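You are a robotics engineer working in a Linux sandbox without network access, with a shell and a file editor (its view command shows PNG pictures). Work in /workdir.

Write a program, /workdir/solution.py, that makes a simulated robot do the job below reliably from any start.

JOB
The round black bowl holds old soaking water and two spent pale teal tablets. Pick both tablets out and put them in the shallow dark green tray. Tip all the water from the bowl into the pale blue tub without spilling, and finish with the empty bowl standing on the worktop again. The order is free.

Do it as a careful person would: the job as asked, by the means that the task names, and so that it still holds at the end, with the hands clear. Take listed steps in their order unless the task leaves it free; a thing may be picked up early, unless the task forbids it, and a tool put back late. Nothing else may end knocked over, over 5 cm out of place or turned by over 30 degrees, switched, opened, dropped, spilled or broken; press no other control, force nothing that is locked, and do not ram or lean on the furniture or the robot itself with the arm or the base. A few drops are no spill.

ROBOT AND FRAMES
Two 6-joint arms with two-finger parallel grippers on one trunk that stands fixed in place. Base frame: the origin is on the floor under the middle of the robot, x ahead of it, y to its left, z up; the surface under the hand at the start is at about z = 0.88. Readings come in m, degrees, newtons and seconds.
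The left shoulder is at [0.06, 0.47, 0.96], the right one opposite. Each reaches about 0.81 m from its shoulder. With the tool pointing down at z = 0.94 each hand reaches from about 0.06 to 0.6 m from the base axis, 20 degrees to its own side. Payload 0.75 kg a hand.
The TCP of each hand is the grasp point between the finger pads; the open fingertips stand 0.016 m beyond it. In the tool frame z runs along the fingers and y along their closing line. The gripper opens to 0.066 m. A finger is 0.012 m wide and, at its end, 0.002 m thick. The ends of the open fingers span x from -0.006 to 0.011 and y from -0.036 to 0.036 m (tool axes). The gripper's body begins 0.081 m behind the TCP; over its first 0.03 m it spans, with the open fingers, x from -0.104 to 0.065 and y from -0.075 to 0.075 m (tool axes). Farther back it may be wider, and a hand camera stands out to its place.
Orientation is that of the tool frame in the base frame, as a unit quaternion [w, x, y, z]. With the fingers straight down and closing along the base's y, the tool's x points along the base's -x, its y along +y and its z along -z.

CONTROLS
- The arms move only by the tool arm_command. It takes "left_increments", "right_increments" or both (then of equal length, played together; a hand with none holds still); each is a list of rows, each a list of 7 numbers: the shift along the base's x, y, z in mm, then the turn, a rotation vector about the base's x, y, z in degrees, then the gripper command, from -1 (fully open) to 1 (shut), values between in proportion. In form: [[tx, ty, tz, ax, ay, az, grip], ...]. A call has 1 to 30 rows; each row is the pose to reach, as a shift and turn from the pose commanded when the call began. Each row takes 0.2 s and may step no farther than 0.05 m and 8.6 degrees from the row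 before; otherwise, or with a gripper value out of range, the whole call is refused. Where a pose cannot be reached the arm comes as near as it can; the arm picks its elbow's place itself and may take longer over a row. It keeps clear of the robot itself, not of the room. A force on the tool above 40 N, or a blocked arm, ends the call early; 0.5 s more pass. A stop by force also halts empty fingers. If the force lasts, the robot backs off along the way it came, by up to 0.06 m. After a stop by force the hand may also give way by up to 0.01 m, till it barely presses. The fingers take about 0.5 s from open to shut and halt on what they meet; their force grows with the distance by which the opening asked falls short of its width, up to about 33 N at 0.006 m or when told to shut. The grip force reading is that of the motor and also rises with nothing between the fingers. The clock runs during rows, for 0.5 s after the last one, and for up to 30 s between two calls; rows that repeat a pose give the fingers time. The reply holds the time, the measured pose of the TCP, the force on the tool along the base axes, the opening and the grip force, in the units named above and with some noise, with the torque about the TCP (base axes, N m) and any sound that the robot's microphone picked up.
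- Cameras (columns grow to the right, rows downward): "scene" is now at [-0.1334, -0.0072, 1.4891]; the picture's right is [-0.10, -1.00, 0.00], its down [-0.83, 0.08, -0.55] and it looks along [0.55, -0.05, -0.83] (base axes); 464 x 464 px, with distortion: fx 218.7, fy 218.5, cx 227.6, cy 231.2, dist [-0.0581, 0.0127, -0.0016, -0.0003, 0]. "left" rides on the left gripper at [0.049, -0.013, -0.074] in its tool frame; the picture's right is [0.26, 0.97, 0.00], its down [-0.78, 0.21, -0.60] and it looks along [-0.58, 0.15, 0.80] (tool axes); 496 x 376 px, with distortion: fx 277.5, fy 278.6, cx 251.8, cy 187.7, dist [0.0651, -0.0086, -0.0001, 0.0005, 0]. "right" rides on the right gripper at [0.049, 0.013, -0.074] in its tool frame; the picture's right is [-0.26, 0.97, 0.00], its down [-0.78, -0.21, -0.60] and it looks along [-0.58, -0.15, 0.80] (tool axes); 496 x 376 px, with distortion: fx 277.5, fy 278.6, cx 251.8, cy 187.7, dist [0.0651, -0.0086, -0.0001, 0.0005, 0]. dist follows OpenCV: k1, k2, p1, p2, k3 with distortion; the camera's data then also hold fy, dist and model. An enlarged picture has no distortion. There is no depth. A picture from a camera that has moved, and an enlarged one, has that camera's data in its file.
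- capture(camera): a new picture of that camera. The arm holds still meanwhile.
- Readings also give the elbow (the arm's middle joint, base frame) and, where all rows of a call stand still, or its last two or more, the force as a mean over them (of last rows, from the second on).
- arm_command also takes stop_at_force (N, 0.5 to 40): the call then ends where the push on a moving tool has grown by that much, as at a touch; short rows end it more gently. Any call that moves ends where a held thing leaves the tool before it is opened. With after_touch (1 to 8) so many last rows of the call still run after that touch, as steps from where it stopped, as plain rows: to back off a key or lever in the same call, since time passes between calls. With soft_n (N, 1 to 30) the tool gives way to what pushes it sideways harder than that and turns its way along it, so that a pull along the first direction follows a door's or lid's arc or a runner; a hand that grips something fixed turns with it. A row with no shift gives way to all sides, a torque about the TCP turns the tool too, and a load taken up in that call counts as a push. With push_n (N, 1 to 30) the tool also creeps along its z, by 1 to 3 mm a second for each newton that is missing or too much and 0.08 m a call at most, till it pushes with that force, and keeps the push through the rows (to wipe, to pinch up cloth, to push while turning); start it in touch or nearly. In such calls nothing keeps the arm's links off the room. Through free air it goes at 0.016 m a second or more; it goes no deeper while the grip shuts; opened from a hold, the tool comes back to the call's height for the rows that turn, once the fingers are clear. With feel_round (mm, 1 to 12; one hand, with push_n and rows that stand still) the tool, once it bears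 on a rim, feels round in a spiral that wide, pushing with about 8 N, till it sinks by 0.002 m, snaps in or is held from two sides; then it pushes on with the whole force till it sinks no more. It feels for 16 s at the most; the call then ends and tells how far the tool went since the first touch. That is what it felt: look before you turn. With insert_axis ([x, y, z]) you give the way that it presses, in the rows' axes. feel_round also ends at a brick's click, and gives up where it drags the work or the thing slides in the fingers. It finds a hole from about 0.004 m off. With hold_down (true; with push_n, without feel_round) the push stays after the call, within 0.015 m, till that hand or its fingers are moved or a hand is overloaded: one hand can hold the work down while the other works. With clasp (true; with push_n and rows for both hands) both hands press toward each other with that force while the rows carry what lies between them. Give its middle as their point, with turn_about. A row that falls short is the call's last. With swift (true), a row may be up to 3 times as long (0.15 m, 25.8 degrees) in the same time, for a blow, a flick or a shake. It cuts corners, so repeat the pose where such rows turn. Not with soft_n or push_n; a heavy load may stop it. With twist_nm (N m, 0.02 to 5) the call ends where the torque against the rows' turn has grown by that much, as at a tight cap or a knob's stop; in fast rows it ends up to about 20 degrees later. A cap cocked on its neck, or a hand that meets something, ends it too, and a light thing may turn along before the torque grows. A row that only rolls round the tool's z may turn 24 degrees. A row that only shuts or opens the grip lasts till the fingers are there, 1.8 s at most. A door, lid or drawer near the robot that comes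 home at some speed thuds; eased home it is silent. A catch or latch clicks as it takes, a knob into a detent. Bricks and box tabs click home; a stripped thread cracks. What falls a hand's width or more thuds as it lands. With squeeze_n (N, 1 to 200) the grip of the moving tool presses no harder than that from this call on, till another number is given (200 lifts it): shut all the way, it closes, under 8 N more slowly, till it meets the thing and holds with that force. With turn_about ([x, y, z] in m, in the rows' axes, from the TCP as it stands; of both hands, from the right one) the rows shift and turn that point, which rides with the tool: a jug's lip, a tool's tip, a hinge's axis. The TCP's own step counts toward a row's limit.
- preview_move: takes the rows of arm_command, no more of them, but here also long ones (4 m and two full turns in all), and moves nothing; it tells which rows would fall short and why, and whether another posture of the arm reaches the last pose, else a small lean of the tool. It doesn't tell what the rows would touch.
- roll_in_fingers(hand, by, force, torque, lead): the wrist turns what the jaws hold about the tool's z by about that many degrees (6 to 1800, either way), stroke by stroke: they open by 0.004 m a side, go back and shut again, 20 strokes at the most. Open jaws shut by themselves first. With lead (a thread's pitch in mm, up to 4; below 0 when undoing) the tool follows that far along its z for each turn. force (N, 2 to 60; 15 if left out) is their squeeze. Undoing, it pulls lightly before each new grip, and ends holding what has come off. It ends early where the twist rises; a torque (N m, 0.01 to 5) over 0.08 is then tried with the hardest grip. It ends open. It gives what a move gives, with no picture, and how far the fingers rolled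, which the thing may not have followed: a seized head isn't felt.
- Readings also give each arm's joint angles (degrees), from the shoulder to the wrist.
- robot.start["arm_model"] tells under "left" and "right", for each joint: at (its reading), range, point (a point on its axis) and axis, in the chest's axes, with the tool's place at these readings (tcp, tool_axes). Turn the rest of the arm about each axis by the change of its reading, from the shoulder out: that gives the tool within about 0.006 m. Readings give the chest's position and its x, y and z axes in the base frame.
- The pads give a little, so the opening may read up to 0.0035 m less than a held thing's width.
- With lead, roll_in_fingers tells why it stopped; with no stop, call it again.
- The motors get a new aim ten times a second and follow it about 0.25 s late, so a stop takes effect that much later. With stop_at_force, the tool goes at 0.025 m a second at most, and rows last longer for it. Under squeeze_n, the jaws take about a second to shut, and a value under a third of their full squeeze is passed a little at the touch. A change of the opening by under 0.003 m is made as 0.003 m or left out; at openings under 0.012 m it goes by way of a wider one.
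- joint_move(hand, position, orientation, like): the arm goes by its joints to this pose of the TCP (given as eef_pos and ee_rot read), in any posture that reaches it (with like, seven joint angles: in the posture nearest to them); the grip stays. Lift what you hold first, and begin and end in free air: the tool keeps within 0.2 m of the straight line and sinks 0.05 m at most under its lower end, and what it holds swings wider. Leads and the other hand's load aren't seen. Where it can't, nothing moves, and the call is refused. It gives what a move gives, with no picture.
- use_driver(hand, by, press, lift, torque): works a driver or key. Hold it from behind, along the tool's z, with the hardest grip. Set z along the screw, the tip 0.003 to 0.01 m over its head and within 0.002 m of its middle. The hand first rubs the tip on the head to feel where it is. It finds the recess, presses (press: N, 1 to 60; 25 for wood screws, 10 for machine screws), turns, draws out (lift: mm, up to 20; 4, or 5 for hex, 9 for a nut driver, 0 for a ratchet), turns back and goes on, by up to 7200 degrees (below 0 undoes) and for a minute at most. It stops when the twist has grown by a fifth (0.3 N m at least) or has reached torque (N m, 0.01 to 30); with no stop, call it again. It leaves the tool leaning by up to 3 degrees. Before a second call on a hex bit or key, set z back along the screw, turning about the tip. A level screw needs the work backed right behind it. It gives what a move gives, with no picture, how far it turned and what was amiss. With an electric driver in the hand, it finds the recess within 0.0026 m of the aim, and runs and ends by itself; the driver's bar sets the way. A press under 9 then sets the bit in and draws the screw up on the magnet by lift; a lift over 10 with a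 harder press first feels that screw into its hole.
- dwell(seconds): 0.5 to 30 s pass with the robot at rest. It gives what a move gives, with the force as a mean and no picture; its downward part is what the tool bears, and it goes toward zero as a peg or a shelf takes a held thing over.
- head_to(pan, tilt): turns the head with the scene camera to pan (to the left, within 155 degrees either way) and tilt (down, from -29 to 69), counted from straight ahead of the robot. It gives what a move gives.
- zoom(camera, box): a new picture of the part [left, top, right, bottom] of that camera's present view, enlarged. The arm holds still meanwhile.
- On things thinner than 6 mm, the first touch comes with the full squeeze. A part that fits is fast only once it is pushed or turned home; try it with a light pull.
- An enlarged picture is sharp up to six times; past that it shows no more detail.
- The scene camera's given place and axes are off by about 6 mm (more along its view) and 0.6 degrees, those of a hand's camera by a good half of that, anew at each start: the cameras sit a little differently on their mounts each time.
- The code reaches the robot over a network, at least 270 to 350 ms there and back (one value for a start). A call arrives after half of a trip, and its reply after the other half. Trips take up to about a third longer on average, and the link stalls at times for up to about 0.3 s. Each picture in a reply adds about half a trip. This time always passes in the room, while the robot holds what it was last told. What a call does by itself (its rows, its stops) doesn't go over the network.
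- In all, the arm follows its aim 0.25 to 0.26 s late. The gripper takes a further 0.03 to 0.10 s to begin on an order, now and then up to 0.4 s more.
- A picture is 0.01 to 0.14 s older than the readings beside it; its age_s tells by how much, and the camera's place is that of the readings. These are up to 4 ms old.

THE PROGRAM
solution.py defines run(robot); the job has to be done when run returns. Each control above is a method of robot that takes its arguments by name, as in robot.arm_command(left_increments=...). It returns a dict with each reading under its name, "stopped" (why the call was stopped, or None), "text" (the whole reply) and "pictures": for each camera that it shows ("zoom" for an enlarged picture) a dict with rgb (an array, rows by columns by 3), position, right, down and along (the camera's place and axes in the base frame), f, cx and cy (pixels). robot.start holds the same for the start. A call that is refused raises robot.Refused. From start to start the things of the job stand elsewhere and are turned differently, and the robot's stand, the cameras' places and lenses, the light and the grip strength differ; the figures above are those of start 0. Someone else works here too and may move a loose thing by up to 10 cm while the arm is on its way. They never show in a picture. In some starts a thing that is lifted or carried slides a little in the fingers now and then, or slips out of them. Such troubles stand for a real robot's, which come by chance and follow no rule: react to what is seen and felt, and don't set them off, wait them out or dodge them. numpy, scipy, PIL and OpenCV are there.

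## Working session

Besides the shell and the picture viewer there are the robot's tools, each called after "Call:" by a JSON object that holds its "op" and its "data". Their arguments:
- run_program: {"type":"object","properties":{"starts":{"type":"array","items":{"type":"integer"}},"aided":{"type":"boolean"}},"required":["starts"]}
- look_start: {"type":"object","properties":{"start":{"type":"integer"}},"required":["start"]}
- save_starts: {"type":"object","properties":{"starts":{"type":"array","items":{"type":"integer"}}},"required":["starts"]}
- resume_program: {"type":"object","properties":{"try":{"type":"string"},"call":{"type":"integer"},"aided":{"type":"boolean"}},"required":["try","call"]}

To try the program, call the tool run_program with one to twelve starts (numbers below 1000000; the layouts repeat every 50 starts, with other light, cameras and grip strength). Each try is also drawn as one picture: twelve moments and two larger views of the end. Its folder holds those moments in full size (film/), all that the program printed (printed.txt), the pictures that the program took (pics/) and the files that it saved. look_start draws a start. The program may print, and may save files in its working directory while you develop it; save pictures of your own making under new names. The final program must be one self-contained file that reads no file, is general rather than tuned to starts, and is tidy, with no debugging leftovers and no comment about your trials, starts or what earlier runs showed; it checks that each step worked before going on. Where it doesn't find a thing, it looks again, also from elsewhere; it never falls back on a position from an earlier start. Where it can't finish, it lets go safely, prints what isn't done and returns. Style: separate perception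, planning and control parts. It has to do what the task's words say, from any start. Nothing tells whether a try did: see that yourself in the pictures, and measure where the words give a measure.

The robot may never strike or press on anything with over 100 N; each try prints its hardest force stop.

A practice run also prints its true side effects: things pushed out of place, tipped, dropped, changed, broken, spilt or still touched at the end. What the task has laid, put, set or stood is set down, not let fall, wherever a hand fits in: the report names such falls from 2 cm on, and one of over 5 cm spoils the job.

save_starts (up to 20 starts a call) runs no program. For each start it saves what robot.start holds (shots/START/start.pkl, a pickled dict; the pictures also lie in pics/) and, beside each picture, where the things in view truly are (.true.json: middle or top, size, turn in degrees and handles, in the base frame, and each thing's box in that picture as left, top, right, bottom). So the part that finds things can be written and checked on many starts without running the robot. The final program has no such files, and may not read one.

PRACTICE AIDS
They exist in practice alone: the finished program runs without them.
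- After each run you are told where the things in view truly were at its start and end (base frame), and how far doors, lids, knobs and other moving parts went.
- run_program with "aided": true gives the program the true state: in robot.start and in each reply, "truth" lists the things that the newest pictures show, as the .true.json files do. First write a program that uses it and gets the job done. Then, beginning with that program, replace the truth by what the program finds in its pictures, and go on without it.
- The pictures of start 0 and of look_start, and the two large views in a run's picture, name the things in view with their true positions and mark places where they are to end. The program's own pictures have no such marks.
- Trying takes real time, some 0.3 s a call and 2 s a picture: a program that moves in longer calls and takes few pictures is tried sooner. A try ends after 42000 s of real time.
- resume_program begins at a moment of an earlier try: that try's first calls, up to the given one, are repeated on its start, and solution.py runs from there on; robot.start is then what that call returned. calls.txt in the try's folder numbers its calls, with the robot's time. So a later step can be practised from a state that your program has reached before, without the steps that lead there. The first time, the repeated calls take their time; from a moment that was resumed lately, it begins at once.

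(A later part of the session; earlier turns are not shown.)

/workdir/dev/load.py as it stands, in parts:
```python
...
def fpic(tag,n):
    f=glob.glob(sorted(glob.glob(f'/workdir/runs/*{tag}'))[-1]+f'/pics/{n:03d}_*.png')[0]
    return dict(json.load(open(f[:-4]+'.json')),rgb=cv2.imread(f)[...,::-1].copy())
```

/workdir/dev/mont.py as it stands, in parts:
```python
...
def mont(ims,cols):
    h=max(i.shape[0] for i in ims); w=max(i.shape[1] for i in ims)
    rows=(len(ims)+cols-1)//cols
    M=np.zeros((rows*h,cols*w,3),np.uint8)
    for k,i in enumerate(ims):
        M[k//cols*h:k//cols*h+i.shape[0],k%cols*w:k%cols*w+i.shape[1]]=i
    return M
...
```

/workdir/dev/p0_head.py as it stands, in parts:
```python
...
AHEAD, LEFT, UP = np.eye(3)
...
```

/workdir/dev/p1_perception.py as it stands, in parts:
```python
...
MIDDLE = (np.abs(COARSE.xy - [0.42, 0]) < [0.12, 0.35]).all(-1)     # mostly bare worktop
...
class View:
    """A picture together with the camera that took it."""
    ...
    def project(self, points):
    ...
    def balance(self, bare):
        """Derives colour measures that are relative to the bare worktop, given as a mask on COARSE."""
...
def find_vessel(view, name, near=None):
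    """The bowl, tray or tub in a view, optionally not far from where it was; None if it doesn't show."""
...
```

```bash
cd /workdir; cat dev/p2_planning.py
```

```text
# ------------------------------------------------------------------------------------ planning

SHOULDERS = {"left": np.array([0.06, 0.47, 0.96]), "right": np.array([0.06, -0.47, 0.96])}
UPPER_ARM, FOREARM, HAND_LENGTH, STRETCH = 0.306, 0.3, 0.2, 0.588
DOWN = np.diag([-1.0, 1.0, -1.0])
TABLET_GAP, RIM_GAP = 0.032, 0.026      # how wide the fingers open for a grasp
PINCH_DEPTH = 0.036                     # how far the fingertips reach below the bowl's rim at most
RIM_LEVEL = WORKTOP + BOWL_HEIGHT
CARRY_LEVEL = WORKTOP + 0.075           # the underside of a carried bowl passes over tray and tub
SKIM_LEVEL = WORKTOP + 0.04             # a tablet is carried low, so that it has not far to fall
TAPER = np.degrees(np.arctan2(BOWL_RADIUS - BOWL_FOOT_RADIUS, BOWL_HEIGHT))
TILTS = np.arange(0.0, 115.0, 3.0)
READY = 10                              # index of a tilt at which no water runs yet
FLOWING = (TILTS > 55) & (TILTS < 90)
LIP = np.array([BOWL_RADIUS, 0, BOWL_HEIGHT])
BOWL_SKIN = np.linspace(*np.split(SHAPES["bowl"], 2), 5).reshape(-1, 3)
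HAND_BODY = np.vstack([np.stack(combinations(*block), -1) for block in (
    ((-0.03, 0.03), (-0.08, -0.04, 0, 0.04, 0.08), (-0.081, -0.115)),       # rail
    ((0.067,), (-0.026, 0, 0.026), (-0.079, -0.105)),                       # camera
    ((-0.11, -0.07), (-0.03, 0.03), (-0.1, -0.17)),                         # bracket
    ((-0.04, 0.04), (-0.04, 0.04), (-0.15, -0.2, -0.24)))])                 # wrist


def tool_axes(yaw, lean=0.0, bank=0.0):
    """Fingers that close across the heading yaw, tipped from straight down towards it by lean."""
    return turn(UP, yaw) @ turn(LEFT, -np.asarray(lean)) @ turn(AHEAD, bank) @ DOWN


def lean_of(pose):
    return np.degrees(np.arcsin(-pose.axes[2, 0]))


def both_fingers(gap, spacing):
    return np.vstack([finger_points(gap, side, np.arange(0, 0.08, spacing)) for side in (-1, 1)])


def swing(start, end):
    """Rotation vector, in degrees, of the shortest turn from one direction to another."""
    return unit(np.cross(start, end)) * np.degrees(np.arccos(np.clip(start @ end, -1, 1)))


def glide(start, end, step, step_angle):
    """Poses from start to end in even steps."""
    shift, rotation = end.position - start.position, turn_between(start.axes, end.axes)
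    count = np.ceil(max(np.linalg.norm(shift) / step, np.linalg.norm(rotation) / step_angle, 1))
    return [start.moved(share * shift, share * rotation) for share in np.arange(1, count + 1) / count]


def cheapest_path(cost, start):
    """Cells of a table of costs, whose columns wrap round, from a column of the first row to the last row's first."""
    moves = np.array([(1, 0), (1, 1), (1, -1), (0, 1), (0, -1)])
    to_go = np.full((len(cost) + 1, cost.shape[1]), np.inf)
    to_go[-2, 0] = 0
    for _ in range(sum(cost.shape)):
        options = np.array([np.roll(to_go, -move, (0, 1))[:-1] + np.hypot(*move) * cost for move in moves])
        to_go[:-1] = np.minimum(to_go[:-1], options.min(0))
    cells = [(0, start)]
    while to_go[cells[-1]] > 0:
        cells.append(tuple((cells[-1] + moves[options[:, cells[-1][0], cells[-1][1]].argmin()]) % to_go.shape))
    return tuple(np.transpose(cells))


class Reach:
    """What an arm can reach, reckoned from its build."""

    def __init__(self, hand):
        self.shoulder = SHOULDERS[hand]

    def span(self, poses):
        """The wrist's place, counted from the shoulder."""
        return poses.position - HAND_LENGTH * poses.axes[..., 2] - self.shoulder

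    def elbow(self, span):
        """The elbow's place, counted from the shoulder."""
        length = np.linalg.norm(span, axis=-1, keepdims=True)
        along = (length ** 2 + UPPER_ARM ** 2 - FOREARM ** 2) / (2 * length)
        upward = np.cross(unit(span), unit(np.cross(UP, span)))
        return unit(span) * along + upward * np.sqrt(np.maximum(UPPER_ARM ** 2 - along ** 2, 0))

    def forearm(self, poses):
        """Points along the middle of the forearm."""
        span = self.span(poses)
        return self.shoulder + np.linspace(self.elbow(span), span, 8, axis=-2)

    def joint_axes(self, poses):
        """The axes about which shoulder and elbow bend, the forearm swivels and the wrist bends."""
        span = self.span(poses)
        forearm = unit(span - self.elbow(span))
        return unit(np.cross(UP, span)), forearm, unit(np.cross(forearm, poses.axes[..., 2]))

    def margin(self, poses):
        """How far, roughly in metres, the arm stays from its limits and from a straight wrist."""
        def angle(sine, cosine):
            return np.degrees(np.arctan2(sine.sum(-1), cosine.sum(-1)))

        x, y, z = np.moveaxis(poses.axes, -1, 0)
        span, (side, forearm, hinge) = self.span(poses), self.joint_axes(poses)
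        length, bend = np.linalg.norm(span, axis=-1), angle(np.cross(forearm, z) * hinge, forearm * z)
        swivel, roll = angle(z * side, z * np.cross(side, forearm)), angle(-x * hinge, y * hinge)
        degrees = np.min([bend - 20, 120 - bend, 150 - np.abs(swivel), 166 - np.abs(roll)], 0)
        return np.min([STRETCH - length, length - 0.2, self.elbow(span)[..., 2] - 0.06, 0.002 * degrees], 0)

    def pulled_in(self, poses, stretch=STRETCH + 0.001):
        """Poses, drawn level towards the shoulder where they would stretch the arm too far."""
        span = self.span(poses)
        level = span * [1, 1, 0]
        excess = np.linalg.norm(level, axis=-1) - np.sqrt(stretch ** 2 - span[..., 2] ** 2)
        return poses.moved(-unit(level) * np.maximum(excess, 0)[..., None])

    def route(self, start, end, step, pivot=TIP, lift=None):
        """Poses by which a pivot in the tool frame goes straight from start to end, raised by lift(poses).

        The hand turns about the vertical when, and whichever way round, its joints allow.
        """
        def values(pose):
            yaw = bearing(turn(swing(pose.axes[:, 2], -UP), 1) @ -pose.axes[:, 0])
            return yaw, np.r_[pose.apply(pivot), turn_between(DOWN, turn(UP, -yaw) @ pose.axes)]

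        (first_yaw, first), (last_yaw, last) = values(start), values(end)
        count = max(np.linalg.norm((last - first)[:3]) / step, np.linalg.norm((last - first)[3:]) / 3)
        blend = np.linspace(first, last, int(count) + 2)[:, None]
        axes = turn(UP, last_yaw + np.arange(0, 360, 4)) @ turn(blend[..., 3:], 1) @ DOWN
        poses = Pose(blend[..., :3] - axes @ pivot, axes)
        height = lift(poses) if lift else np.zeros(axes.shape[:2])
        poses = self.pulled_in(poses.moved(height[..., None] * UP))
        cost = 1 + 30 * height + np.exp(np.minimum(-self.margin(poses) / 0.0025, 12))
        return poses[cheapest_path(cost, round((first_yaw - last_yaw) / 4) % 90)]


class Calibration:
    """The error of an arm's readings: offsets of its six joints and of the map, fitted to its camera's looks."""

    LIKELY_OFFSETS = np.array([2, 2, 2, 5, 3, 4, 0.01, 0.01, 0.003])
    NOISE = np.array([0.002, 0.002, 0.002, 0.4, 0.4, 0.4])

    def __init__(self, hand):
        self.reach, self.looks = Reach(hand), []
        self.offsets, self.unexplained = np.zeros(9), np.zeros(6)

    def effects(self, reading):
        """How each offset shifts and turns the tool."""
        span, (side, forearm, hinge) = self.reach.span(reading), self.reach.joint_axes(reading)
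        axes = np.array([UP, side, side, forearm, hinge, reading.axes[:, 2]])
        joints = self.reach.shoulder + np.array([0 * span, 0 * span, self.reach.elbow(span), span, span, span])
        return np.c_[np.c_[np.radians(np.cross(axes, reading.position - joints)), axes].T, np.eye(6, 3)]

    def learn(self, reading, camera, mount):
        self.looks.append((reading, camera))
        pairs = [(read, seen @ mount.inverse()) for read, seen in self.looks]
        errors = [np.r_[true.position - read.position, turn_between(read.axes, true.axes)] for read, true in pairs]
        design = np.vstack([self.effects(read) / self.NOISE[:, None] for read, _ in pairs])
        self.offsets = np.linalg.solve(design.T @ design + np.diag(self.LIKELY_OFFSETS ** -2),
                                       design.T @ (errors / self.NOISE).ravel())
        self.unexplained = errors[-1] - self.effects(reading) @ self.offsets

    def error(self, reading):
        return (self.effects(reading) @ self.offsets + self.unexplained).reshape(2, 3)

    def true(self, reading):
        return reading.moved(*self.error(reading))

    def as_read(self, pose):
        reading = pose
        for _ in range(3):
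            reading = pose.moved(*-self.error(reading))
        return reading


class Scene:
    """Where the things stand, and the room that they leave for a hand."""

    def __init__(self, vessels, worktop):
        self.vessels, self.worktop, self.tablets, self.accounted = vessels, worktop, [], []
        self.account_for(vessels.values())

    def account_for(self, things):
        """Leaves some things that stand on the map out of the clutter."""
        self.accounted += things
        self.free = self.worktop.free(self.accounted)
        self.clutter = self.worktop.clutter_heights(self.free)

    def holder(self, point):
        """The name of the vessel that a point lies in or over, if any."""
        return next((name for name, vessel in self.vessels.items() if vessel.outside_by(point) < -0.005), None)

    def tablets_in(self, name):
        return [tablet for tablet in self.tablets if self.holder(tablet.foot) == name]

    def note_tablets(self, name, found):
        """Takes over the tablets found in a vessel; those known there that were not seen keep their places."""
        unseen = self.tablets_in(name)
        for tablet in found[:len(unseen)]:
            unseen.remove(min(unseen, key=lambda known: known.distance(tablet.foot)))
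        self.tablets = [tablet for tablet in self.tablets if self.holder(tablet.foot) != name] + found + unseen
        if name is None:
            self.account_for(found)

    def update(self, vessel):
        """Notes a vessel's new place, to which its tablets go along; tells how far it has moved."""
        shift = vessel.foot - self.vessels[vessel.name].foot
        for tablet in self.tablets_in(vessel.name):
            tablet.foot = tablet.foot + shift
        self.vessels[vessel.name] = vessel
        return np.linalg.norm(shift)

    def clearance(self, points, within=None, ignoring=()):
        """The least gap between each set of points and the things, from inside the vessel named within."""
        height, clutter = points[..., 2] - WORKTOP, COARSE.lookup(self.clutter, points)
        gaps = np.where(clutter > 0, height - clutter, 1.0)
        for name, vessel in self.vessels.items():
            if name not in ignoring:
                over, beside = height - vessel.height, vessel.outside_by(points)
                if name == within:
                    beside = -beside - 2 * WALL + np.minimum(over, 0) * np.tan(np.radians(TAPER))
                gaps = np.minimum(gaps, np.maximum(beside, over))
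        return gaps.min(-1)

    def lift_over(self, points, gap=0.012):
        """How far each set of points has to rise to pass over the things."""
        clutter = COARSE.lookup(self.clutter, points)
        heights = [vessel.height + gap - 2 * np.maximum(vessel.outside_by(points) - gap, 0)
                   for vessel in self.vessels.values()]
        return np.maximum((WORKTOP + np.max([clutter, *heights], 0) - points[..., 2]).max(-1), 0)

    def body_clearance(self, poses, ignoring=()):
        points = poses.apply(HAND_BODY)
        return np.minimum(self.clearance(points, ignoring=ignoring), points[..., 2].min(-1) - WORKTOP)

    def tablet_clearance(self, points, but=None):
        gaps = [np.maximum(tablet.outside_by(points), points[..., 2] - tablet.foot[2] - TABLET_HEIGHT).min(-1)
                for tablet in self.tablets if tablet is not but]
        return np.min([np.ones(points.shape[:-2])] + gaps, 0)

    def hidden_share(self, name, points):
        """How much of a vessel's rim each set of points, taken as balls, hides from the scene camera."""
        rim = self.worktop.covered(self.vessels[name].points[-24::2])
        gaps = np.linalg.norm(self.worktop.covered(points)[..., None, :] - rim, axis=-1)
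        return (gaps.min(-2) < 0.04).mean(-1)

    def free_spots(self, radius, ignoring=()):
        """Spots of the worktop that are bare for a radius around."""
        spots = COARSE.at(WORKTOP)[ndimage.distance_transform_edt(self.free) * COARSE.step > radius + 0.012]
        gaps = [vessel.outside_by(spots) for name, vessel in self.vessels.items() if name not in ignoring]
        return spots[np.min(gaps + [tablet.outside_by(spots) - 0.03 for tablet in self.tablets_in(None)], 0) > radius]


@dataclass
class Choice:
    """The best of some candidate poses, if there is any."""
    pose: Pose = None
    score: float = -np.inf

    @classmethod
    def among(cls, poses, scores, allowed):
        if not np.any(allowed):
            return cls()
        index = np.argmax(np.where(allowed, scores, -np.inf))
        return cls(poses[index], scores[index])


def tips_at(poses, level):
    """The poses straight along the fingers at which their tips are at a level."""
    return poses.backed(((level - (poses.position + poses.axes @ TIP)[..., 2]) / -poses.axes[..., 2, 2])[..., None])


def plan_look(reach, mount, target, distance, near=None):
    """A pose from which the hand camera looks down at a target, optionally with axes near given ones."""
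    yaw, lean = combinations(np.arange(-160, 161, 10), np.arange(-20, 56, 5))
    axes = tool_axes(bearing(target - reach.shoulder) + yaw, lean)
    sight = unit(TIP + [0, 0, 0.045] - mount.position)
    poses = Pose(target - axes @ (mount.position + distance * sight), axes)
    lowest = poses.apply(both_fingers(FULL_GAP, 0.07))[..., 2].min(-1)
    poses = poses.moved(np.maximum(RIM_LEVEL + 0.035 - lowest, 0)[..., None] * UP)
    cost = np.abs(lean + 10) + 0.1 * np.abs(yaw)
    if near is not None:
        cost = Rotation.from_matrix(axes @ near.T).magnitude() + np.radians(1.2 * np.maximum(lean, 0))
    return Choice.among(poses, -cost, reach.margin(poses) > 0.005)


def plan_pick(scene, reach, tablet, near=None):
    """A grasp of a tablet whose fingers fit past the walls around it, optionally with axes near given ones."""
    if near is None:
        axes = tool_axes(*combinations(np.arange(0, 360, 10), np.arange(-28, 41, 4), np.arange(-8, 9, 4)))
    else:
        axes = turn(np.stack(combinations(*[np.arange(-6, 7, 2)] * 2, np.arange(-12, 13, 4)), -1), 1) @ near
    grasps = tip_pose(tablet.foot + 0.002 * (UP + axes[..., 2]), axes)
    margin = np.minimum(reach.margin(grasps), reach.margin(tips_at(grasps, RIM_LEVEL + 0.012)))
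    grasps, margin = grasps[margin > 0], margin[margin > 0]
    points = grasps.apply(both_fingers(TABLET_GAP, 0.005))
    room = np.min([scene.clearance(points, scene.holder(tablet.foot)), scene.tablet_clearance(points, but=tablet),
                   scene.body_clearance(grasps) - 0.01], 0)
    bank, slant, facing_robot = np.abs(grasps.axes[:, 2, 1]), 1 + grasps.axes[:, 2, 2], grasps.axes[:, 0, 0]
    scores = (np.minimum(room, 0.008) + 0.08 * np.minimum(margin, 0.03)
              - 0.02 * bank - 0.01 * slant - 0.001 * np.maximum(facing_robot, 0))
    return Choice.among(grasps, scores, room > (-0.001 if near is None else -0.003))


def holding_points(spacing):
    """Points of a held tablet and of the fingers on it."""
    return np.r_[both_fingers(TABLET_GAP + 0.004, spacing), ring(TABLET_RADIUS, TIP[2], 8)]


def plan_place(scene, reach, spots, grasp):
    """Where, among spots in order of preference, and how the tablet taken with a grasp is let go."""
    index, yaw, lean = combinations(np.arange(len(spots)), np.arange(0, 360, 15), np.arange(-15, 51, 5))
    tipping, turning = np.abs(lean - lean_of(grasp)), np.abs(wrap(yaw - bearing(-grasp.axes[:, 0])))
    poses = tip_pose(spots[index] + np.outer(0.003 + 0.008 * np.sin(np.radians(tipping)), UP), tool_axes(yaw, lean))
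    margin = np.minimum(reach.margin(poses), reach.margin(poses.moved(0.05 * UP)))
    cost = 0.000002 * tipping ** 2 + 0.00002 * turning + 0.002 * index / len(spots)
    poses, cost, margin = (values[margin > 0] for values in (poses, cost, margin))
    points = poses.apply(holding_points(0.01))
    room = np.min([scene.clearance(points, scene.holder(spots[0])), scene.tablet_clearance(points) + 0.006,
                   scene.body_clearance(poses)], 0)
    return Choice.among(poses, np.minimum(room, 0.018) + 0.2 * np.minimum(margin, 0.025) - cost, room > -0.03)


def tablet_route(scene, reach, start, end):
    """Poses by which a held tablet skims over the things to above a pose."""
    points = np.r_[holding_points(0.015), HAND_BODY]
    start, end = [pose.moved((SKIM_LEVEL - pose.apply(TIP)[2]) * UP) for pose in (start, end)]
    return reach.route(start, end, 0.008, lift=lambda poses: scene.lift_over(poses.apply(points)))


def tray_spots(scene):
    """Spots on the tray's floor that are clear of the tablets there, from the middle outward."""
    offsets = np.stack(combinations(*[np.arange(-0.028, 0.029, 0.007)] * 2, [FLOOR]), -1)
    spots = scene.vessels["tray"].pose.apply(offsets[np.argsort(np.linalg.norm(offsets, axis=1))])
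    gaps = np.min([np.ones(len(spots))] + [tablet.distance(spots) for tablet in scene.tablets_in("tray")], 0)
    return spots[gaps >= min(0.034, gaps.max())]


def shared_spots(scene):
    """Free spots of the worktop that both arms reach, the easiest first."""
    spots = scene.free_spots(0.04)[::7]
    farthest = np.max([np.linalg.norm(spots - shoulder, axis=1) for shoulder in SHOULDERS.values()], 0)
    return spots[np.argsort(farthest)[:15]]


def pinch(side, lean):
    """The tool's pose, in the bowl's frame, for a pinch of the rim at bearing 0.

    side is 1 or -1 for the two ways round; lean tips the fingers along the rim, which then fit less deep.
    """
    axes = turn(LEFT, TAPER) @ tool_axes(-90.0 * side, lean)
    half_depth = 0.5 * np.interp(abs(lean), [10, 30], [PINCH_DEPTH, 0.75 * PINCH_DEPTH])
    middle = np.array([BOWL_RADIUS - 1.5 * WALL - half_depth * np.tan(np.radians(TAPER)), 0, BOWL_HEIGHT - half_depth])
    return tip_pose(middle + axes[:, 2] * half_depth / -axes[2, 2], axes)


def plan_standing(scene, reach, hold, spots, cost=0.0, towards=0.0, turns=np.arange(-180, 180, 10)):
    """The pose of the bowl, standing on one of some spots, in which a hand with a hold has most room.

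    Its bearing differs from towards by one of some turns, and rather by a small one.
    """
    index, angle = combinations(np.arange(len(spots)), turns)
    bowls = Pose(spots[index], turn(UP, towards + angle))
    tools = bowls @ hold
    margin = np.minimum(reach.margin(tools), reach.margin(tools.moved((PINCH_DEPTH + 0.012) * UP)))
    room = np.minimum(scene.body_clearance(tools, ["bowl"]),
                      scene.clearance(tools.apply(both_fingers(RIM_GAP, 0.02)), ignoring=["bowl"]) + 0.01)
    cost = np.broadcast_to(cost, len(spots))[index] + 0.00005 * np.abs(angle)
    scores = np.minimum(room, 0.025) + np.minimum(margin, 0.025) - cost
    return Choice.among(bowls, scores, (room > 0.014) & (margin > 0))


def bowl_route(reach, hold, start, end):
    """Tool poses by which the bowl goes upright, at carrying height, from above one pose to above another."""
    start, end = [bowl.moved((CARRY_LEVEL - bowl.position[2]) * UP) @ hold for bowl in (start, end)]
    return reach.route(start, end, 0.012, pivot=hold.inverse().position)


def carrying_margin(reach, hold, start, end):
    return reach.margin(bowl_route(reach, hold, start, end)).min()


@functools.cache
def tipping_paths():
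    """For each way to pour, the bowl's poses in the tub's frame as it tips with its lip as low as fits."""
    tub, towards = Thing("tub", np.zeros(3)), np.arange(0, 360, 15)[:, None, None]
    axes = turn(UP, towards) @ turn(LEFT, TILTS)
    spouts = np.arange(0, 0.041, 0.004)[:, None, None] * heading(towards)
    positions = spouts - axes @ LIP
    points = Pose(positions, axes).apply(BOWL_SKIN)
    dip = np.clip(2 * (-tub.outside_by(points) - 0.012), 0, tub.height - FLOOR) * (TILTS > TILTS[READY])[:, None]
    heights = (tub.height + 0.012 + 0.012 * (TILTS <= TILTS[READY])[:, None] - dip - points[..., 2]).max(-1)
    heights = np.maximum(heights, tub.height - 0.01)
    cost = heights[..., FLOWING].mean(-1) + (tub.outside_by(spouts[:, :, 0]) > -0.042)
    best = np.arange(len(cost)), cost.argmin(1)
    return Pose(positions[best] + heights[best][..., None] * UP, axes[:, 0])


def tipped_tools(reach, hold, bowls, tilts):
    """Tool poses for a tipped bowl. While it is nearly upright it keeps near the shoulder, which eases the wrist."""
    return reach.pulled_in(bowls @ hold, np.interp(tilts, TILTS[[0, READY - 1, READY]], [0.52, 0.575, 1.0]))


def plan_pour(scene, reach, hold, towards=None):
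    """The bowl's poses as it tips over the tub, with its lip low and the tub in the scene camera's sight.

    If the bowl has a bearing already, given as towards, pours that start near it are preferred.
    """
    paths = scene.vessels["tub"].pose @ tipping_paths()
    index, lip = combinations(np.arange(len(paths.position)), np.arange(75, 286, 15))
    bowls = Pose(paths.position[index], paths.axes[index] @ turn(UP, -lip[:, None]))
    bowls = tipped_tools(reach, hold, bowls, TILTS) @ hold.inverse()
    within_reach = reach.margin(bowls @ hold).min(-1) > 0
    bowls, lips = bowls[within_reach], paths.apply(LIP[None])[index[within_reach], :, 0]
    hand = (bowls @ hold).apply(np.r_[HAND_BODY, both_fingers(0, 0.035)])
    room = np.min([scene.clearance(hand, ignoring=["bowl"]), hand[..., 2].min(-1) - WORKTOP - 0.005,
                   scene.clearance(bowls.apply(SHAPES["bowl"][::4]), ignoring=["bowl", "tub"]) + 0.015], 0)
    extra = np.maximum(0.024 - room, 0)
    bowls = bowls.moved(extra[..., None] * UP)
    margin = reach.margin(bowls @ hold).min(-1)
    fall = (lips[..., 2] + extra)[:, FLOWING].mean(-1) - WORKTOP - FLOOR
    ready = bowls[:, READY]
    in_front = [ready.apply(0.6 * SHAPES["bowl"][::8]), (ready @ hold).apply(HAND_BODY), reach.forearm(ready @ hold)]
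    hidden = scene.hidden_share("tub", np.hstack(in_front))
    turning = 0 if towards is None else np.abs(wrap(bearing(bowls.axes[:, 0, :, 0]) - towards))
    scores = np.minimum(margin, 0.03) - 3 * fall - 0.3 * extra.max(-1) - 0.06 * hidden ** 2 - 0.00003 * turning
    return Choice.among(bowls, scores, (margin > 0) & (fall < 0.05))


def righting_route(reach, hold, bowl):
    """Tool poses by which a tipped bowl comes upright about the lowest point of its rim, at carrying height."""
    rim = ring(BOWL_RADIUS, BOWL_HEIGHT)
    lip, back, shares = rim[bowl.apply(rim)[:, 2].argmin()], swing(bowl.axes[:, 2], UP), np.linspace(0.1, 1, 10)
    axes = turn(back, shares) @ bowl.axes
    bowls = Pose(bowl.apply(lip) - axes @ lip, axes)
    bowls = bowls.moved(np.maximum(CARRY_LEVEL - bowls.apply(SHAPES["bowl"])[..., 2].min(-1), 0)[:, None] * UP)
    return tipped_tools(reach, hold, bowls, np.linalg.norm(back) * (1 - shares))
```

```bash
cd /workdir; ls runs/044_start28 runs/044_start28/pics runs/044_start28/film; sed -n 135,230p runs/044_start28/calls.txt | cut -c1-200; cat dev/spl.py; cat dev/dev_log.py; cat dev/mkres.py
```

```text
runs/044_start28:
calls.txt
film
film.png
pics
printed.txt
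solution.py

runs/044_start28/film:
00_0s.png
01_27s.png
02_43s.png
03_64s.png
04_85s.png
05_111s.png
06_131s.png
07_165s.png
08_204s.png
09_263s.png
10_310s.png
11_382s.png

runs/044_start28/pics:
000_left.json
000_left.png
000_right.json
000_right.png
000_scene.json
000_scene.png
005_scene.json
005_scene.png
006_zoom.json
006_zoom.png
007_zoom.json
007_zoom.png
008_zoom.json
008_zoom.png
009_zoom.json
009_zoom.png
010_zoom.json
010_zoom.png
011_zoom.json
011_zoom.png
014_left.json
014_left.png
016_left.json
016_left.png
019_left.json
019_left.png
023_left.json
023_left.png
072_left.json
072_left.png
073_zoom.json
073_zoom.png
089_left.json
089_left.png
092_left.json
092_left.png
096_left.json
096_left.png
147_left.json
147_left.png
148_zoom.json
148_zoom.png
161_left.json
161_left.png
165_right.json
165_right.png
169_right.json
169_right.png
173_right.json
173_right.png
174_zoom.json
174_zoom.png
196_zoom.json
196_zoom.png
205_zoom.json
205_zoom.png
214_right.json
214_right.png
216_zoom.json
216_zoom.png
219_zoom.json
219_zoom.png
243_zoom.json
243_zoom.png
268_zoom.json
268_zoom.png
269_zoom.json
269_zoom.png
270_zoom.json
270_zoom.png
135 207.3 s arm_command
136 207.6 s capture
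137 213.6 s arm_command
138 217.3 s arm_command
139 217.6 s capture
140 220.6 s arm_command
141 224.0 s arm_command
142 225.3 s arm_command
143 225.7 s capture
144 226.7 s zoom
145 228.4 s arm_command
146 229.6 s arm_command
147 230.9 s arm_command
148 232.2 s arm_command
149 233.5 s arm_command
150 234.7 s arm_command
151 236.0 s arm_command
152 237.3 s arm_command
153 238.6 s arm_command
154 240.4 s arm_command
155 242.1 s arm_command
156 243.8 s arm_command
157 245.5 s arm_command
158 247.1 s arm_command
159 263.0 s dwell
160 265.5 s arm_command
161 266.8 s arm_command
162 268.1 s arm_command
163 268.4 s zoom
164 270.5 s arm_command
165 272.4 s arm_command
166 274.3 s arm_command
167 276.2 s arm_command
168 278.0 s arm_command
169 279.9 s arm_command
170 281.8 s arm_command
171 282.1 s zoom
172 284.1 s arm_command
173 285.8 s arm_command
174 287.5 s arm_command
175 289.1 s arm_command
176 290.8 s arm_command
177 292.5 s arm_command
178 294.2 s arm_command
179 294.6 s capture
180 296.2 s arm_command
181 296.6 s zoom
182 299.4 s arm_command
183 301.4 s arm_command
184 301.8 s zoom
185 303.4 s arm_command
186 304.7 s arm_command
187 305.9 s arm_command
188 308.4 s arm_command
189 310.4 s arm_command
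190 314.3 s dwell
191 316.6 s arm_command
192 319.0 s arm_command
193 321.3 s arm_command
194 323.6 s arm_command
195 325.8 s arm_command
196 327.4 s arm_command
197 328.7 s arm_command
198 330.6 s arm_command
199 332.4 s arm_command
200 334.3 s arm_command
201 336.2 s arm_command
202 338.0 s arm_command
203 339.9 s arm_command
204 341.8 s arm_command
205 343.1 s arm_command
206 343.4 s zoom
207 345.6 s arm_command
208 346.9 s arm_command
209 348.1 s arm_command
210 349.6 s arm_command
211 350.9 s arm_command
212 352.1 s arm_command
213 353.4 s arm_command
214 354.7 s arm_command
215 356.0 s arm_command
216 357.2 s arm_command
217 358.5 s arm_command
218 359.7 s arm_command
219 361.0 s arm_command
220 362.7 s arm_command
221 364.4 s arm_command
222 366.3 s arm_command
223 368.1 s arm_command
224 370.6 s arm_command
225 372.1 s arm_command
226 373.3 s arm_command
227 378.4 s arm_command
228 380.1 s arm_command
229 380.4 s zoom
230 381.2 s zoom
# spl.py RUN.. : splash marks round the tub, from the first and last work-area zooms (works on unaided runs)
from load import *
ims=[]
for tag in sys.argv[1:]:
    d=sorted(glob.glob(f'/workdir/runs/*{tag}'))[-1]; z=sorted(int(os.path.basename(f)[:3]) for f in glob.glob(d+'/pics/*zoom.png'))
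    P=[fpic(tag,n) for n in z[:3]+z[-8:]]; f0=min(p['f'] for p in P); W=[p for p in P if p['f']<f0*1.1]
    a,b=View(W[0]).balance(MIDDLE),View(W[-1]).balance(MIDDLE); c=find_vessel(a,'tub').foot+[0,.06,0]
    G=Grid(.0008,c[:2]-[.17,.2],c[:2]+[.17,.2]).at(WORKTOP)
    A,B=[v.from_above(v.brightness,G)[::-1,::-1] for v in (a,b)]
    d=B/(A+.05); d=d-cv2.GaussianBlur(d,(0,0),8)
    ims+=[np.dstack([np.clip(B*150,0,255)]*3).astype('uint8'),np.dstack([np.clip(128+d*700,0,255)]*3).astype('uint8')]
    cv2.putText(ims[-1],tag,(5,18),0,.6,(0,255,255),2)
cv2.imwrite('v.png',mont(ims[::2]+ims[1::2],len(ims)//2) if len(ims)<=6 else mont(ims[1::2],3))


import pickle
class Logged:
    def __init__(s,r): s.r=r; s.start=r.start; s.Refused=r.Refused; s.log=[]; s.notes=[]
    def __getattr__(s,n):
        def f(**k):
            o=getattr(s.r,n)(**k); s.log.append((n,k,o)); return o
        return f
def _fmt(x):
    if isinstance(x,Thing): return '%s(%.4f %.4f y%.0f s%.2f)'%(x.name,*x.foot[:2],x.yaw,x.support)
    if isinstance(x,(list,tuple)): return '['+' '.join(map(_fmt,x))+']'
    if isinstance(x,Pose): return 'P%s yaw%.0f lean%.0f'%(x.position.round(4),bearing(-x.axes[:,0]),lean_of(x)) if x.position.ndim==1 else 'Poses'
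    if isinstance(x,(float,np.ndarray)): return str(np.round(x,4))
    return type(x).__name__ if isinstance(x,(View,Arm)) else str(x)
def note(*a): LOG.notes.append((len(LOG.log),' '.join(map(_fmt,a))))
def _wrap(owner,name,after):
    g=globals(); f=g[name] if owner is None else getattr(owner,name)
    def w(*a,**k):
        try: r=f(*a,**k)
        except Trouble as e: note(name,'TROUBLE',str(e)[:150]); raise
        note(name,*after(r,*a)); return r
    if owner is None: g[name]=w
    else: setattr(owner,name,w)
_wrap(None,'find_vessel',lambda r,v,n,*a:[n,r])
_wrap(None,'find_tablets',lambda r,*a:[r])
_wrap(None,'has_left',lambda r,v,t:[t.name,bool(r)])
_wrap(None,'holds_water',lambda r,*a:[bool(r)])
_wrap(WorktopMap,'locate',lambda r,*a:[r is not None])
_wrap(None,'range_error',lambda r,*a:[r])
_wrap(Arm,'look',lambda r,s,*a:[s.hand,(s.calibration.error(s.reading)*[[1000],[1]]).ravel().round(1),'off',(s.calibration.offsets*np.r_[[1]*6,[1000]*3]).round(1),'rest',(s.calibration.unexplained*np.r_[[1000]*3,1,1,1]).round(1),'mount',((s.mount.position-s.nominal.position)*1000).round(1),float(s.mount_support)])
_wrap(Arm,'lower',lambda r,s,g,*a:[s.hand,'miss',((s.pose.position-g.position)*1000).round(1),'F',s.upward_force,g,'margin',float(s.reach.margin(g))])
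_wrap(Arm,'set_gap',lambda r,s,g:[s.hand,g,'->',s.gap])
for _n in ('pick_tablet','hand_over','place_tablet','take_bowl','stand_bowl','pour','check_result','survey','move_tablets','bring_bowl_nearer','anything_moved','check_seat'): _wrap(Job,_n,lambda r,*a:[r])
_run=run
_wait=Arm.wait
def _w(s,t):
    def z():
        box=[k['box'] for n,k,o in LOG.log if n=='zoom'][0]; w=View([o for n,k,o in LOG.log if n=='capture' and k['camera']=='scene'][-1]['pictures']['scene'])
        m=w.project(s.pose.position-.01*UP); LOG.zoom(camera='scene',box=[int(v) for v in (*m-39,*m+39)])
    if t>10 and WATCH: z()
    _wait(s,t)
    if t>10 and WATCH: z()
WATCH=False
Arm.wait=_w
MOST_SETBACKS=6
def run(robot):
    global LOG
    LOG=Logged(robot)
    try: _run(LOG)
    finally:
        if 'replay' not in vars(type(robot)): pickle.dump(dict(start=robot.start,log=LOG.log,notes=LOG.notes),open('log.pkl','wb'))
# mkres.py RUN CALL snippet.py : builds solution.py = parts + dev_log + state of that run at that call + snippet (defines go(J))
import sys,pickle,glob,zlib,base64,numpy as np,io,contextlib
d=sorted(glob.glob(f'/workdir/runs/*{sys.argv[1]}'))[-1]; N=int(sys.argv[2]); L=pickle.load(open(d+'/log.pkl','rb'))
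G={'__name__':'old'}; import types; m=types.ModuleType('old'); sys.modules['old']=m; G=m.__dict__
exec(compile(open(d+'/solution.py').read(),'old','exec'),G)
class End(BaseException): pass
class R:
    class Refused(Exception): pass
    start=L['start']; i=0
    def __getattr__(s,n):
        def f(**k):
            if s.i>=N: raise End
            assert L['log'][s.i][0]==n
            s.i+=1; return L['log'][s.i-1][2]
        return f
G['LOG']=G['Logged'](R()); J=G['Job'](G['LOG'])
try:
    with contextlib.redirect_stdout(io.StringIO()): J.do()
except End: pass
P=lambda p:None if p is None else (p.position,p.axes)
last={}
for n,k,o in L['log'][:N]: last.update({a:b for a,b in o.items() if a.startswith(('left_','right_'))})
wide=[o for n,k,o in L['log'][:N] if n=='capture' and k['camera']=='scene'][-1]['pictures']['scene']
S=dict(start=L['start'],last=last,wide=wide,vessels={n:(v.foot,v.yaw) for n,v in J.scene.vessels.items()},tablets=[t.foot for t in J.scene.tablets],
  grain=J.worktop.grain.astype('float16'),bare=J.worktop.bare,eye=J.worktop.eye,offset=J.head.offset,hold=P(J.hold),carrier=J.carrier and J.carrier.hand,
  arms={a.hand:([(P(r),P(c)) for r,c in a.calibration.looks],a.calibration.offsets,a.calibration.unexplained,a.reach.shoulder,P(a.mount),a.mount_support,a.grip,a.parked) for a in J.arms},flags=(J.tablets_placed,J.poured,J.bowl_stands,J.setbacks),boxes=[k['box'] for n,k,o in L['log'][:N] if n=='zoom'])
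src=''.join(open(f'/workdir/dev/{f}').read() for f in ['p0_head.py','p1_perception.py','p2_planning.py','p3_control.py','dev_log.py'])
src+='\nimport zlib,base64\nS=pickle.loads(zlib.decompress(base64.b64decode(%r)))\n'%base64.b64encode(zlib.compress(pickle.dumps(S)))
src+='''
def _run(robot):
    robot.start=S['start']; J=Job(robot)
    for a in J.arms:
        a.take(S['last']); c=a.calibration; looks,c.offsets,c.unexplained,a.reach.shoulder,m,a.mount_support,a.grip,a.parked=S['arms'][a.hand]; a.mount=Pose(*m); c.looks=[(Pose(*r),Pose(*q)) for r,q in looks]
        if a.hand==S['carrier']: J.carrier=a
    J.hold=S['hold'] and Pose(*S['hold'])
    J.worktop=WorktopMap.__new__(WorktopMap); J.worktop.__dict__.update(grain=S['grain'].astype('float32'),bare=S['bare'],eye=S['eye'])
    J.head.offset,J.head.bare=S['offset'],S['bare']; J.head.wide=J.head.corrected(S['wide'])
    J.scene=Scene({n:Thing(n,*v) for n,v in S['vessels'].items()},J.worktop); J.scene.tablets=[Thing('tablet',f) for f in S['tablets']]
    J.tablets_placed,J.poured,J.bowl_stands,J.setbacks=S['flags']
    try: go(J)
    except (Trouble,robot.Refused) as e: print('trouble',e)
'''+open(sys.argv[3]).read()
open('/workdir/solution.py','w').write(src); print(len(src),S['carrier'],S['vessels'])
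```

```bash
cd /workdir/dev; cat load.py; cat mont.py | head -30; cat > t77.py <<'E'
from load import *
tag=sys.argv[1]; ns=[int(a) for a in sys.argv[2:]]
ims=[]
for n in ns:
    p=fpic(tag,n); im=p['rgb'][...,::-1].copy(); print(n,im.shape)
    im=np.ascontiguousarray(im); cv2.putText(im,str(n),(5,25),0,.9,(0,255,255),2); ims.append(cv2.resize(im,(640,640)))
cv2.imwrite('v.png',mont(ims,3))
E
python t77.py 044_start28 174 196 205 216 219 243
```

```text
import sys,time,pickle,glob,json,os
from mont import mont
for f in ['p0_head.py','p1_perception.py','p2_planning.py','p3_control.py']:
    if os.path.exists('/workdir/dev/'+f): exec(compile(open('/workdir/dev/'+f).read(),f,'exec'))
np.set_printoptions(suppress=True,linewidth=200,precision=4)
NAMES={'bowl':'tint bowl','tray':'spent battery tray','tub':'detergent tablet tub'}
def gam(i,g=0.7): return (255*(i/255.)**g).astype('uint8')
def show(view,bodies,g=.7):
    im=np.ascontiguousarray(gam(view.rgb[...,::-1],g))
    for b in bodies: cv2.polylines(im,[cv2.convexHull(np.rint(view.project(b)*16).astype(np.int32))],True,(0,0,255),1,cv2.LINE_AA,4)
    return im

DS=['1','4','6','9','15','18','53','58','61','64']
def run_log(tag): return pickle.load(open(sorted(glob.glob(f'/workdir/runs/*{tag}/log.pkl'))[-1],'rb'))
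def pic(L,i): return list(L['log'][i-1][2]['pictures'].values())[0]
def fpic(tag,n):
    f=glob.glob(sorted(glob.glob(f'/workdir/runs/*{tag}'))[-1]+f'/pics/{n:03d}_*.png')[0]
    return dict(json.load(open(f[:-4]+'.json')),rgb=cv2.imread(f)[...,::-1].copy())
import sys,pickle,numpy as np,cv2
def mont(ims,cols):
    h=max(i.shape[0] for i in ims); w=max(i.shape[1] for i in ims)
    rows=(len(ims)+cols-1)//cols
    M=np.zeros((rows*h,cols*w,3),np.uint8)
    for k,i in enumerate(ims):
        M[k//cols*h:k//cols*h+i.shape[0],k%cols*w:k%cols*w+i.shape[1]]=i
    return M
if __name__=='__main__':
    ims=[]
    for s in range(20):
        d=pickle.load(open(f'shots/{s}/start.pkl','rb'))
        im=cv2.resize(d['pictures']['scene']['rgb'][60:300,60:400,::-1].copy(),None,fx=1.4,fy=1.4,interpolation=cv2.INTER_CUBIC)
        cv2.putText(im,str(s),(5,20),0,0.7,(0,255,255),2)
        ims.append(im)
    cv2.imwrite('dev/m0.png',mont(ims[:12],3));cv2.imwrite('dev/m1.png',mont(ims[12:],3))
174 (464, 464, 3)
196 (464, 464, 3)
205 (464, 464, 3)
216 (464, 464, 3)
219 (464, 464, 3)
243 (464, 464, 3)
```

View /workdir/dev/v.png

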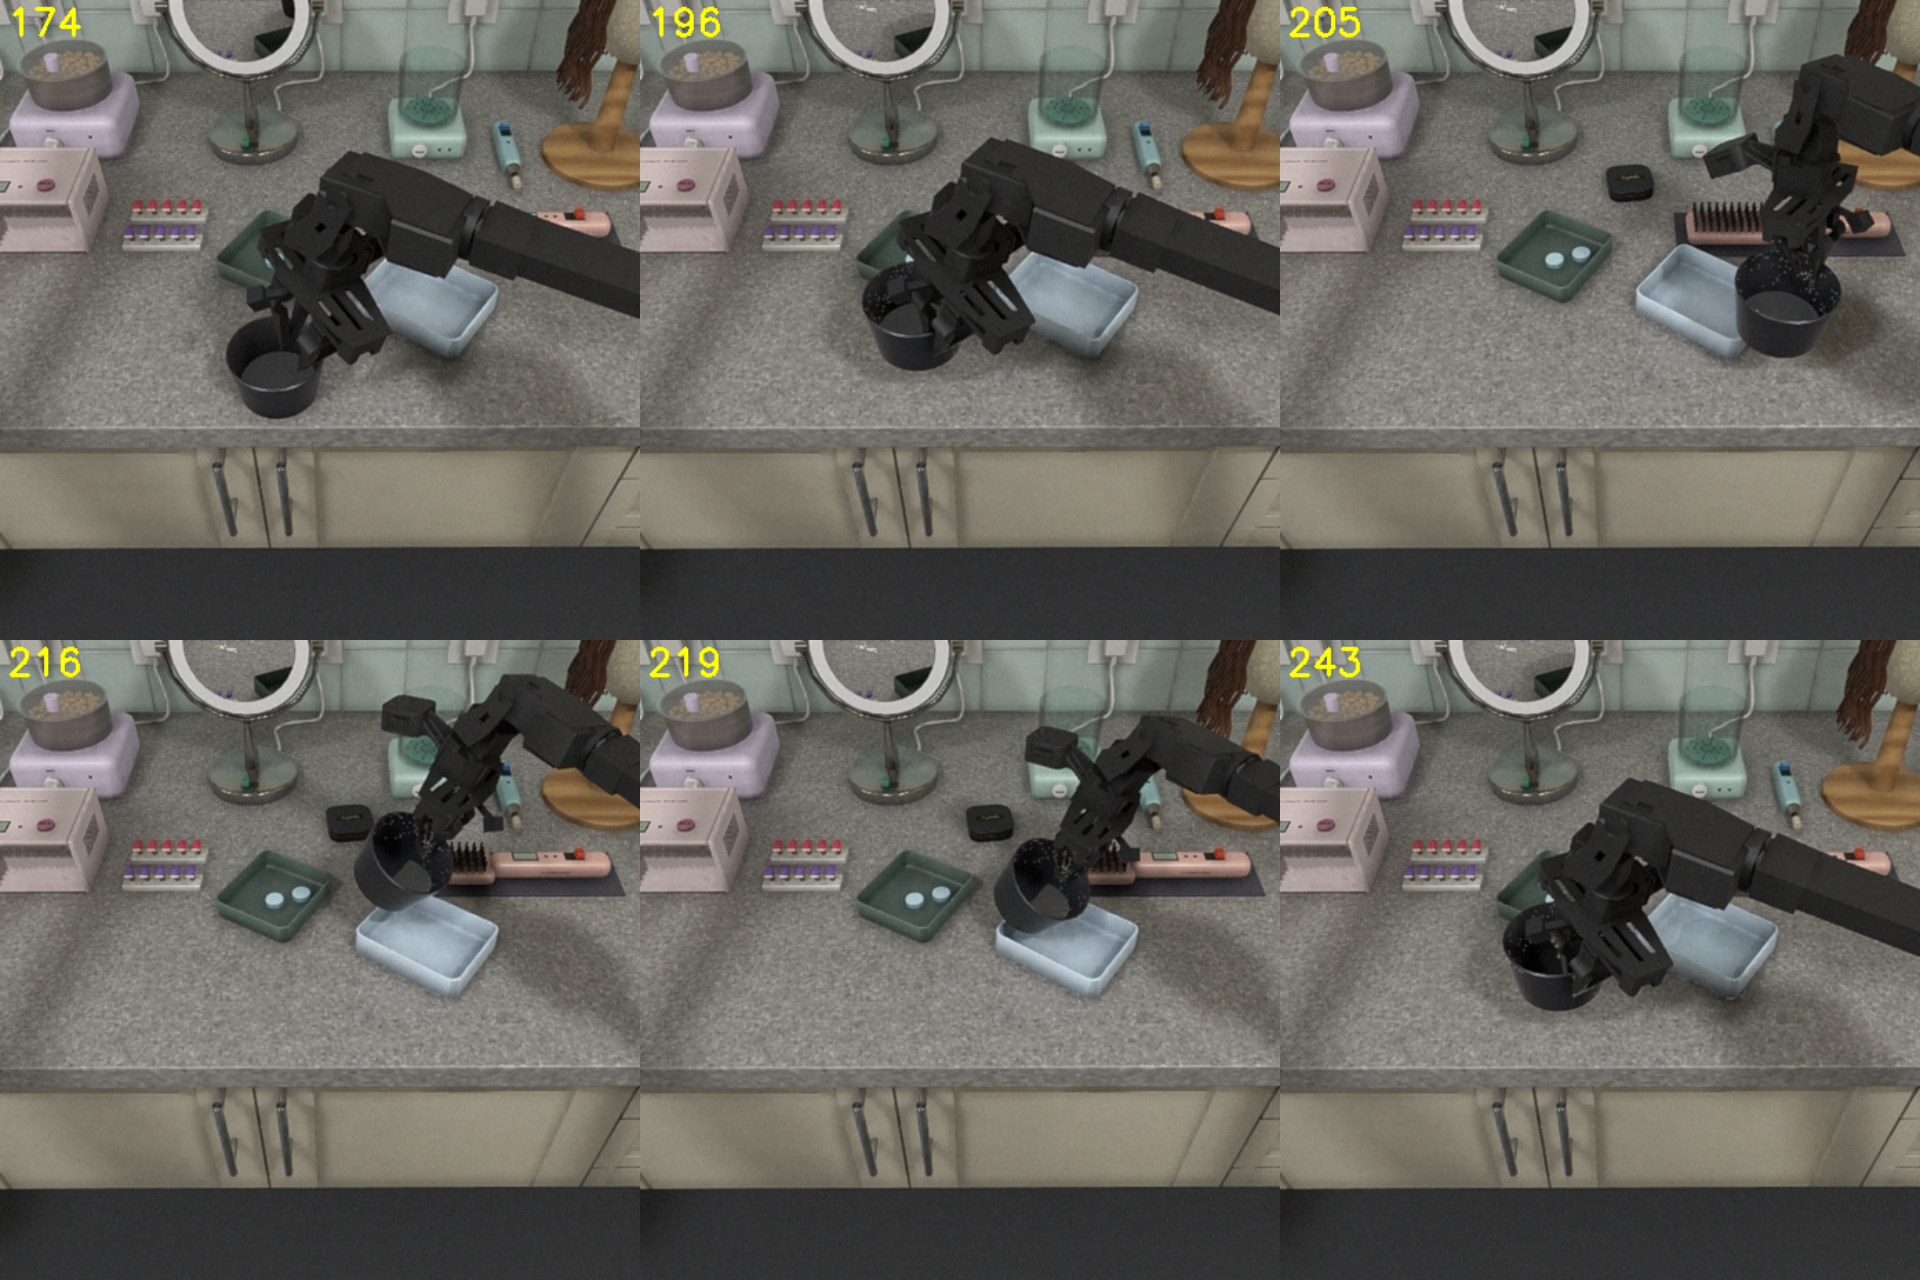

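```bash
cd /workdir/dev
python - <<'E'
from load import *
w=View(fpic('044_start28',5)); v=View(fpic('044_start28',174)).balance(MIDDLE)
b=find_vessel(View(fpic('044_start28',8)).balance(MIDDLE),'bowl'); print(b.foot, w.project(b.foot+.03*UP))
E
cat > /workdir/solution.py <<'E'
import numpy as np
def run(robot):
    def z(t):
        robot.zoom(camera='scene',box=BOX); robot.capture(camera='right')
    def show(t,r): print(t,np.round(r['right_eef_pos'],4),np.round(r['right_force'],1),r['right_finger_gap'],r['right_finger_force'],r['stopped'])
    show('start',robot.start); z(0)
    for gap in (0.013,0.0097,0.0064,0.0031,0.0):
        g=1-2*gap/.066
        show(gap,robot.arm_command(right_increments=[[0,0,0,0,0,0,g]]*4,squeeze_n=200)); z(0)
    for k in range(3):
        show('dwell',robot.dwell(seconds=4)); z(0)
    show('lift',robot.arm_command(right_increments=[[0,0,75*k/7,0,0,0,1] for k in (1,2,3,4,5,6,7,7)])); z(0)
    show('dwell',robot.dwell(seconds=2)); z(0)
E
```

```text
[0.3535 0.0719 0.88  ] [207.5854 246.7844]
```

```bash
cd /workdir; sed -i '1a BOX=[172,200,250,278]' solution.py; head -5 solution.py
```

```text
import numpy as np
BOX=[172,200,250,278]
def run(robot):
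    def z(t):
        robot.zoom(camera='scene',box=BOX); robot.capture(camera='right')
```

Call:
{"op": "resume_program", "data": {"try": "044_start28", "call": 153, "aided": true}}

```text
start 28: the program ran to its end; ended at 279 s after 32 calls; force stops 0; side effects: tint bowl is still touched; picture: runs/045_start28/film.png
truly, at the start (base frame, m): cleaning tablet middle [0.33, 0.071, 0.888], turned 169.0 degrees; spent battery tray middle [0.541, 0.078, 0.895], turned 60.0 degrees; cleaning tablet middle [0.362, 0.065, 0.888], turned 169.0 degrees; tint bowl middle [0.346, 0.068, 0.91], turned 169.0 degrees; detergent tablet tub middle [0.459, -0.108, 0.897], turned 54.0 degrees; press-on nail holder middle [0.578, 0.23, 0.894], turned -90.0 degrees; heated hair brush middle [0.598, -0.23, 0.901], turned -90.0 degrees; heat mat middle [0.598, -0.23, 0.881], turned -90.0 degrees
truly, at the end (base frame, m): cleaning tablet middle [0.551, 0.046, 0.887], turned 103.0 degrees; spent battery tray middle [0.541, 0.078, 0.895], turned 60.0 degrees; cleaning tablet middle [0.54, 0.079, 0.887], turned 149.0 degrees; tint bowl middle [0.344, 0.059, 0.971], turned 162.0 degrees; detergent tablet tub middle [0.459, -0.108, 0.897], turned 54.0 degrees; press-on nail holder middle [0.578, 0.23, 0.894], turned -90.0 degrees; nail lamp start button middle [0.593, 0.365, 0.968], slid to -0.0 (shut 0.0, open 0.003); heated hair brush middle [0.598, -0.23, 0.901], turned -90.0 degrees; press-on nail holder middle [0.633, 0.23, 0.894], turned -90.0 degrees; nail polish cap middle [0.596, 0.565, 0.936], turned -63.0 degrees; heat mat middle [0.598, -0.23, 0.881], turned -90.0 degrees; powder compact lid middle [0.703, -0.02, 0.895], turned to -0.0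 degrees (shut 0.0, open 125.0); powder compact middle [0.703, -0.02, 0.885], turned -82.0 degrees; nail polish cap middle [0.608, 0.61, 0.936], turned -72.0 degrees; nail polish bottle middle [0.596, 0.565, 0.905], turned -63.0 degrees; nail lamp middle [0.623, 0.41, 0.922], turned -90.0 degrees
truly, parts that move: nail lamp start button slides from 0 (shut) to 3 (open) mm: -0 at the start, -0 to -0 on the way, -0 at the end; heated hair brush switch slides from 0 (shut) to 13 (open) mm: -0 at the start, -0 to -0 on the way, -0 at the end; wax warmer dial turns from 0 (shut) to 240 (open) degrees: 0 at the start, 0 to 0 on the way, 0 at the end; make-up mirror switch slides from 0 (shut) to 13 (open) mm: 0 at the start, 0 to 0 on the way, 0 at the end; powder compact lid turns from 0 (shut) to 125 (open) degrees: -0 at the start, -0 to -0 on the way, -0 at the end; brush washer start button slides from 0 (shut) to 3 (open) mm: -0 at the start, -0 to -0 on the way, -0 at the end; make-up mirror head turns from 0 (shut) to 30 (open) degrees: 0 at the start, 0 to 0 on the way, 0 at the end; felt bit turns from 0 (shut) to 360 (open) degrees: -0 at the start, -0 to -0 on the way, -0 at the end
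start [0.3054 0.041  0.9181] [3.4 7.2 6.4] 0.026 0.1 None
0.013 [0.3049 0.0398 0.9146] [ 3.8 10.   4.6] 0.013 0.1 None
0.0097 [0.3048 0.0396 0.9141] [-2.2 -4.3  1.2] 0.0099 0.1 None
0.0064 [0.3048 0.0397 0.9141] [-3.2 -6.2 -0.7] 0.0057 0.6 None
0.0031 [0.3046 0.0394 0.914 ] [ -5.9 -14.1  -1.9] 0.0033 1.9 None
0.0 [0.3045 0.0392 0.9142] [ -7.7 -15.9  -0.2] 0.0024 24.1 None
dwell [0.3046 0.0397 0.9144] [ -5.5 -11.   -1. ] 0.0024 23.8 None
dwell [0.3047 0.0399 0.9142] [-3.3 -6.4 -1.3] 0.0024 24.3 None
dwell [0.3048 0.04   0.914 ] [-2.7 -5.1  1. ] 0.0024 24.0 None
lift [0.3044 0.0407 0.9736] [ -4.8 -10.3  -9.3] 0.0024 24.7 None
dwell [0.3049 0.0409 0.9756] [-3.  -4.1 -6.3] 0.0024 23.6 None
```

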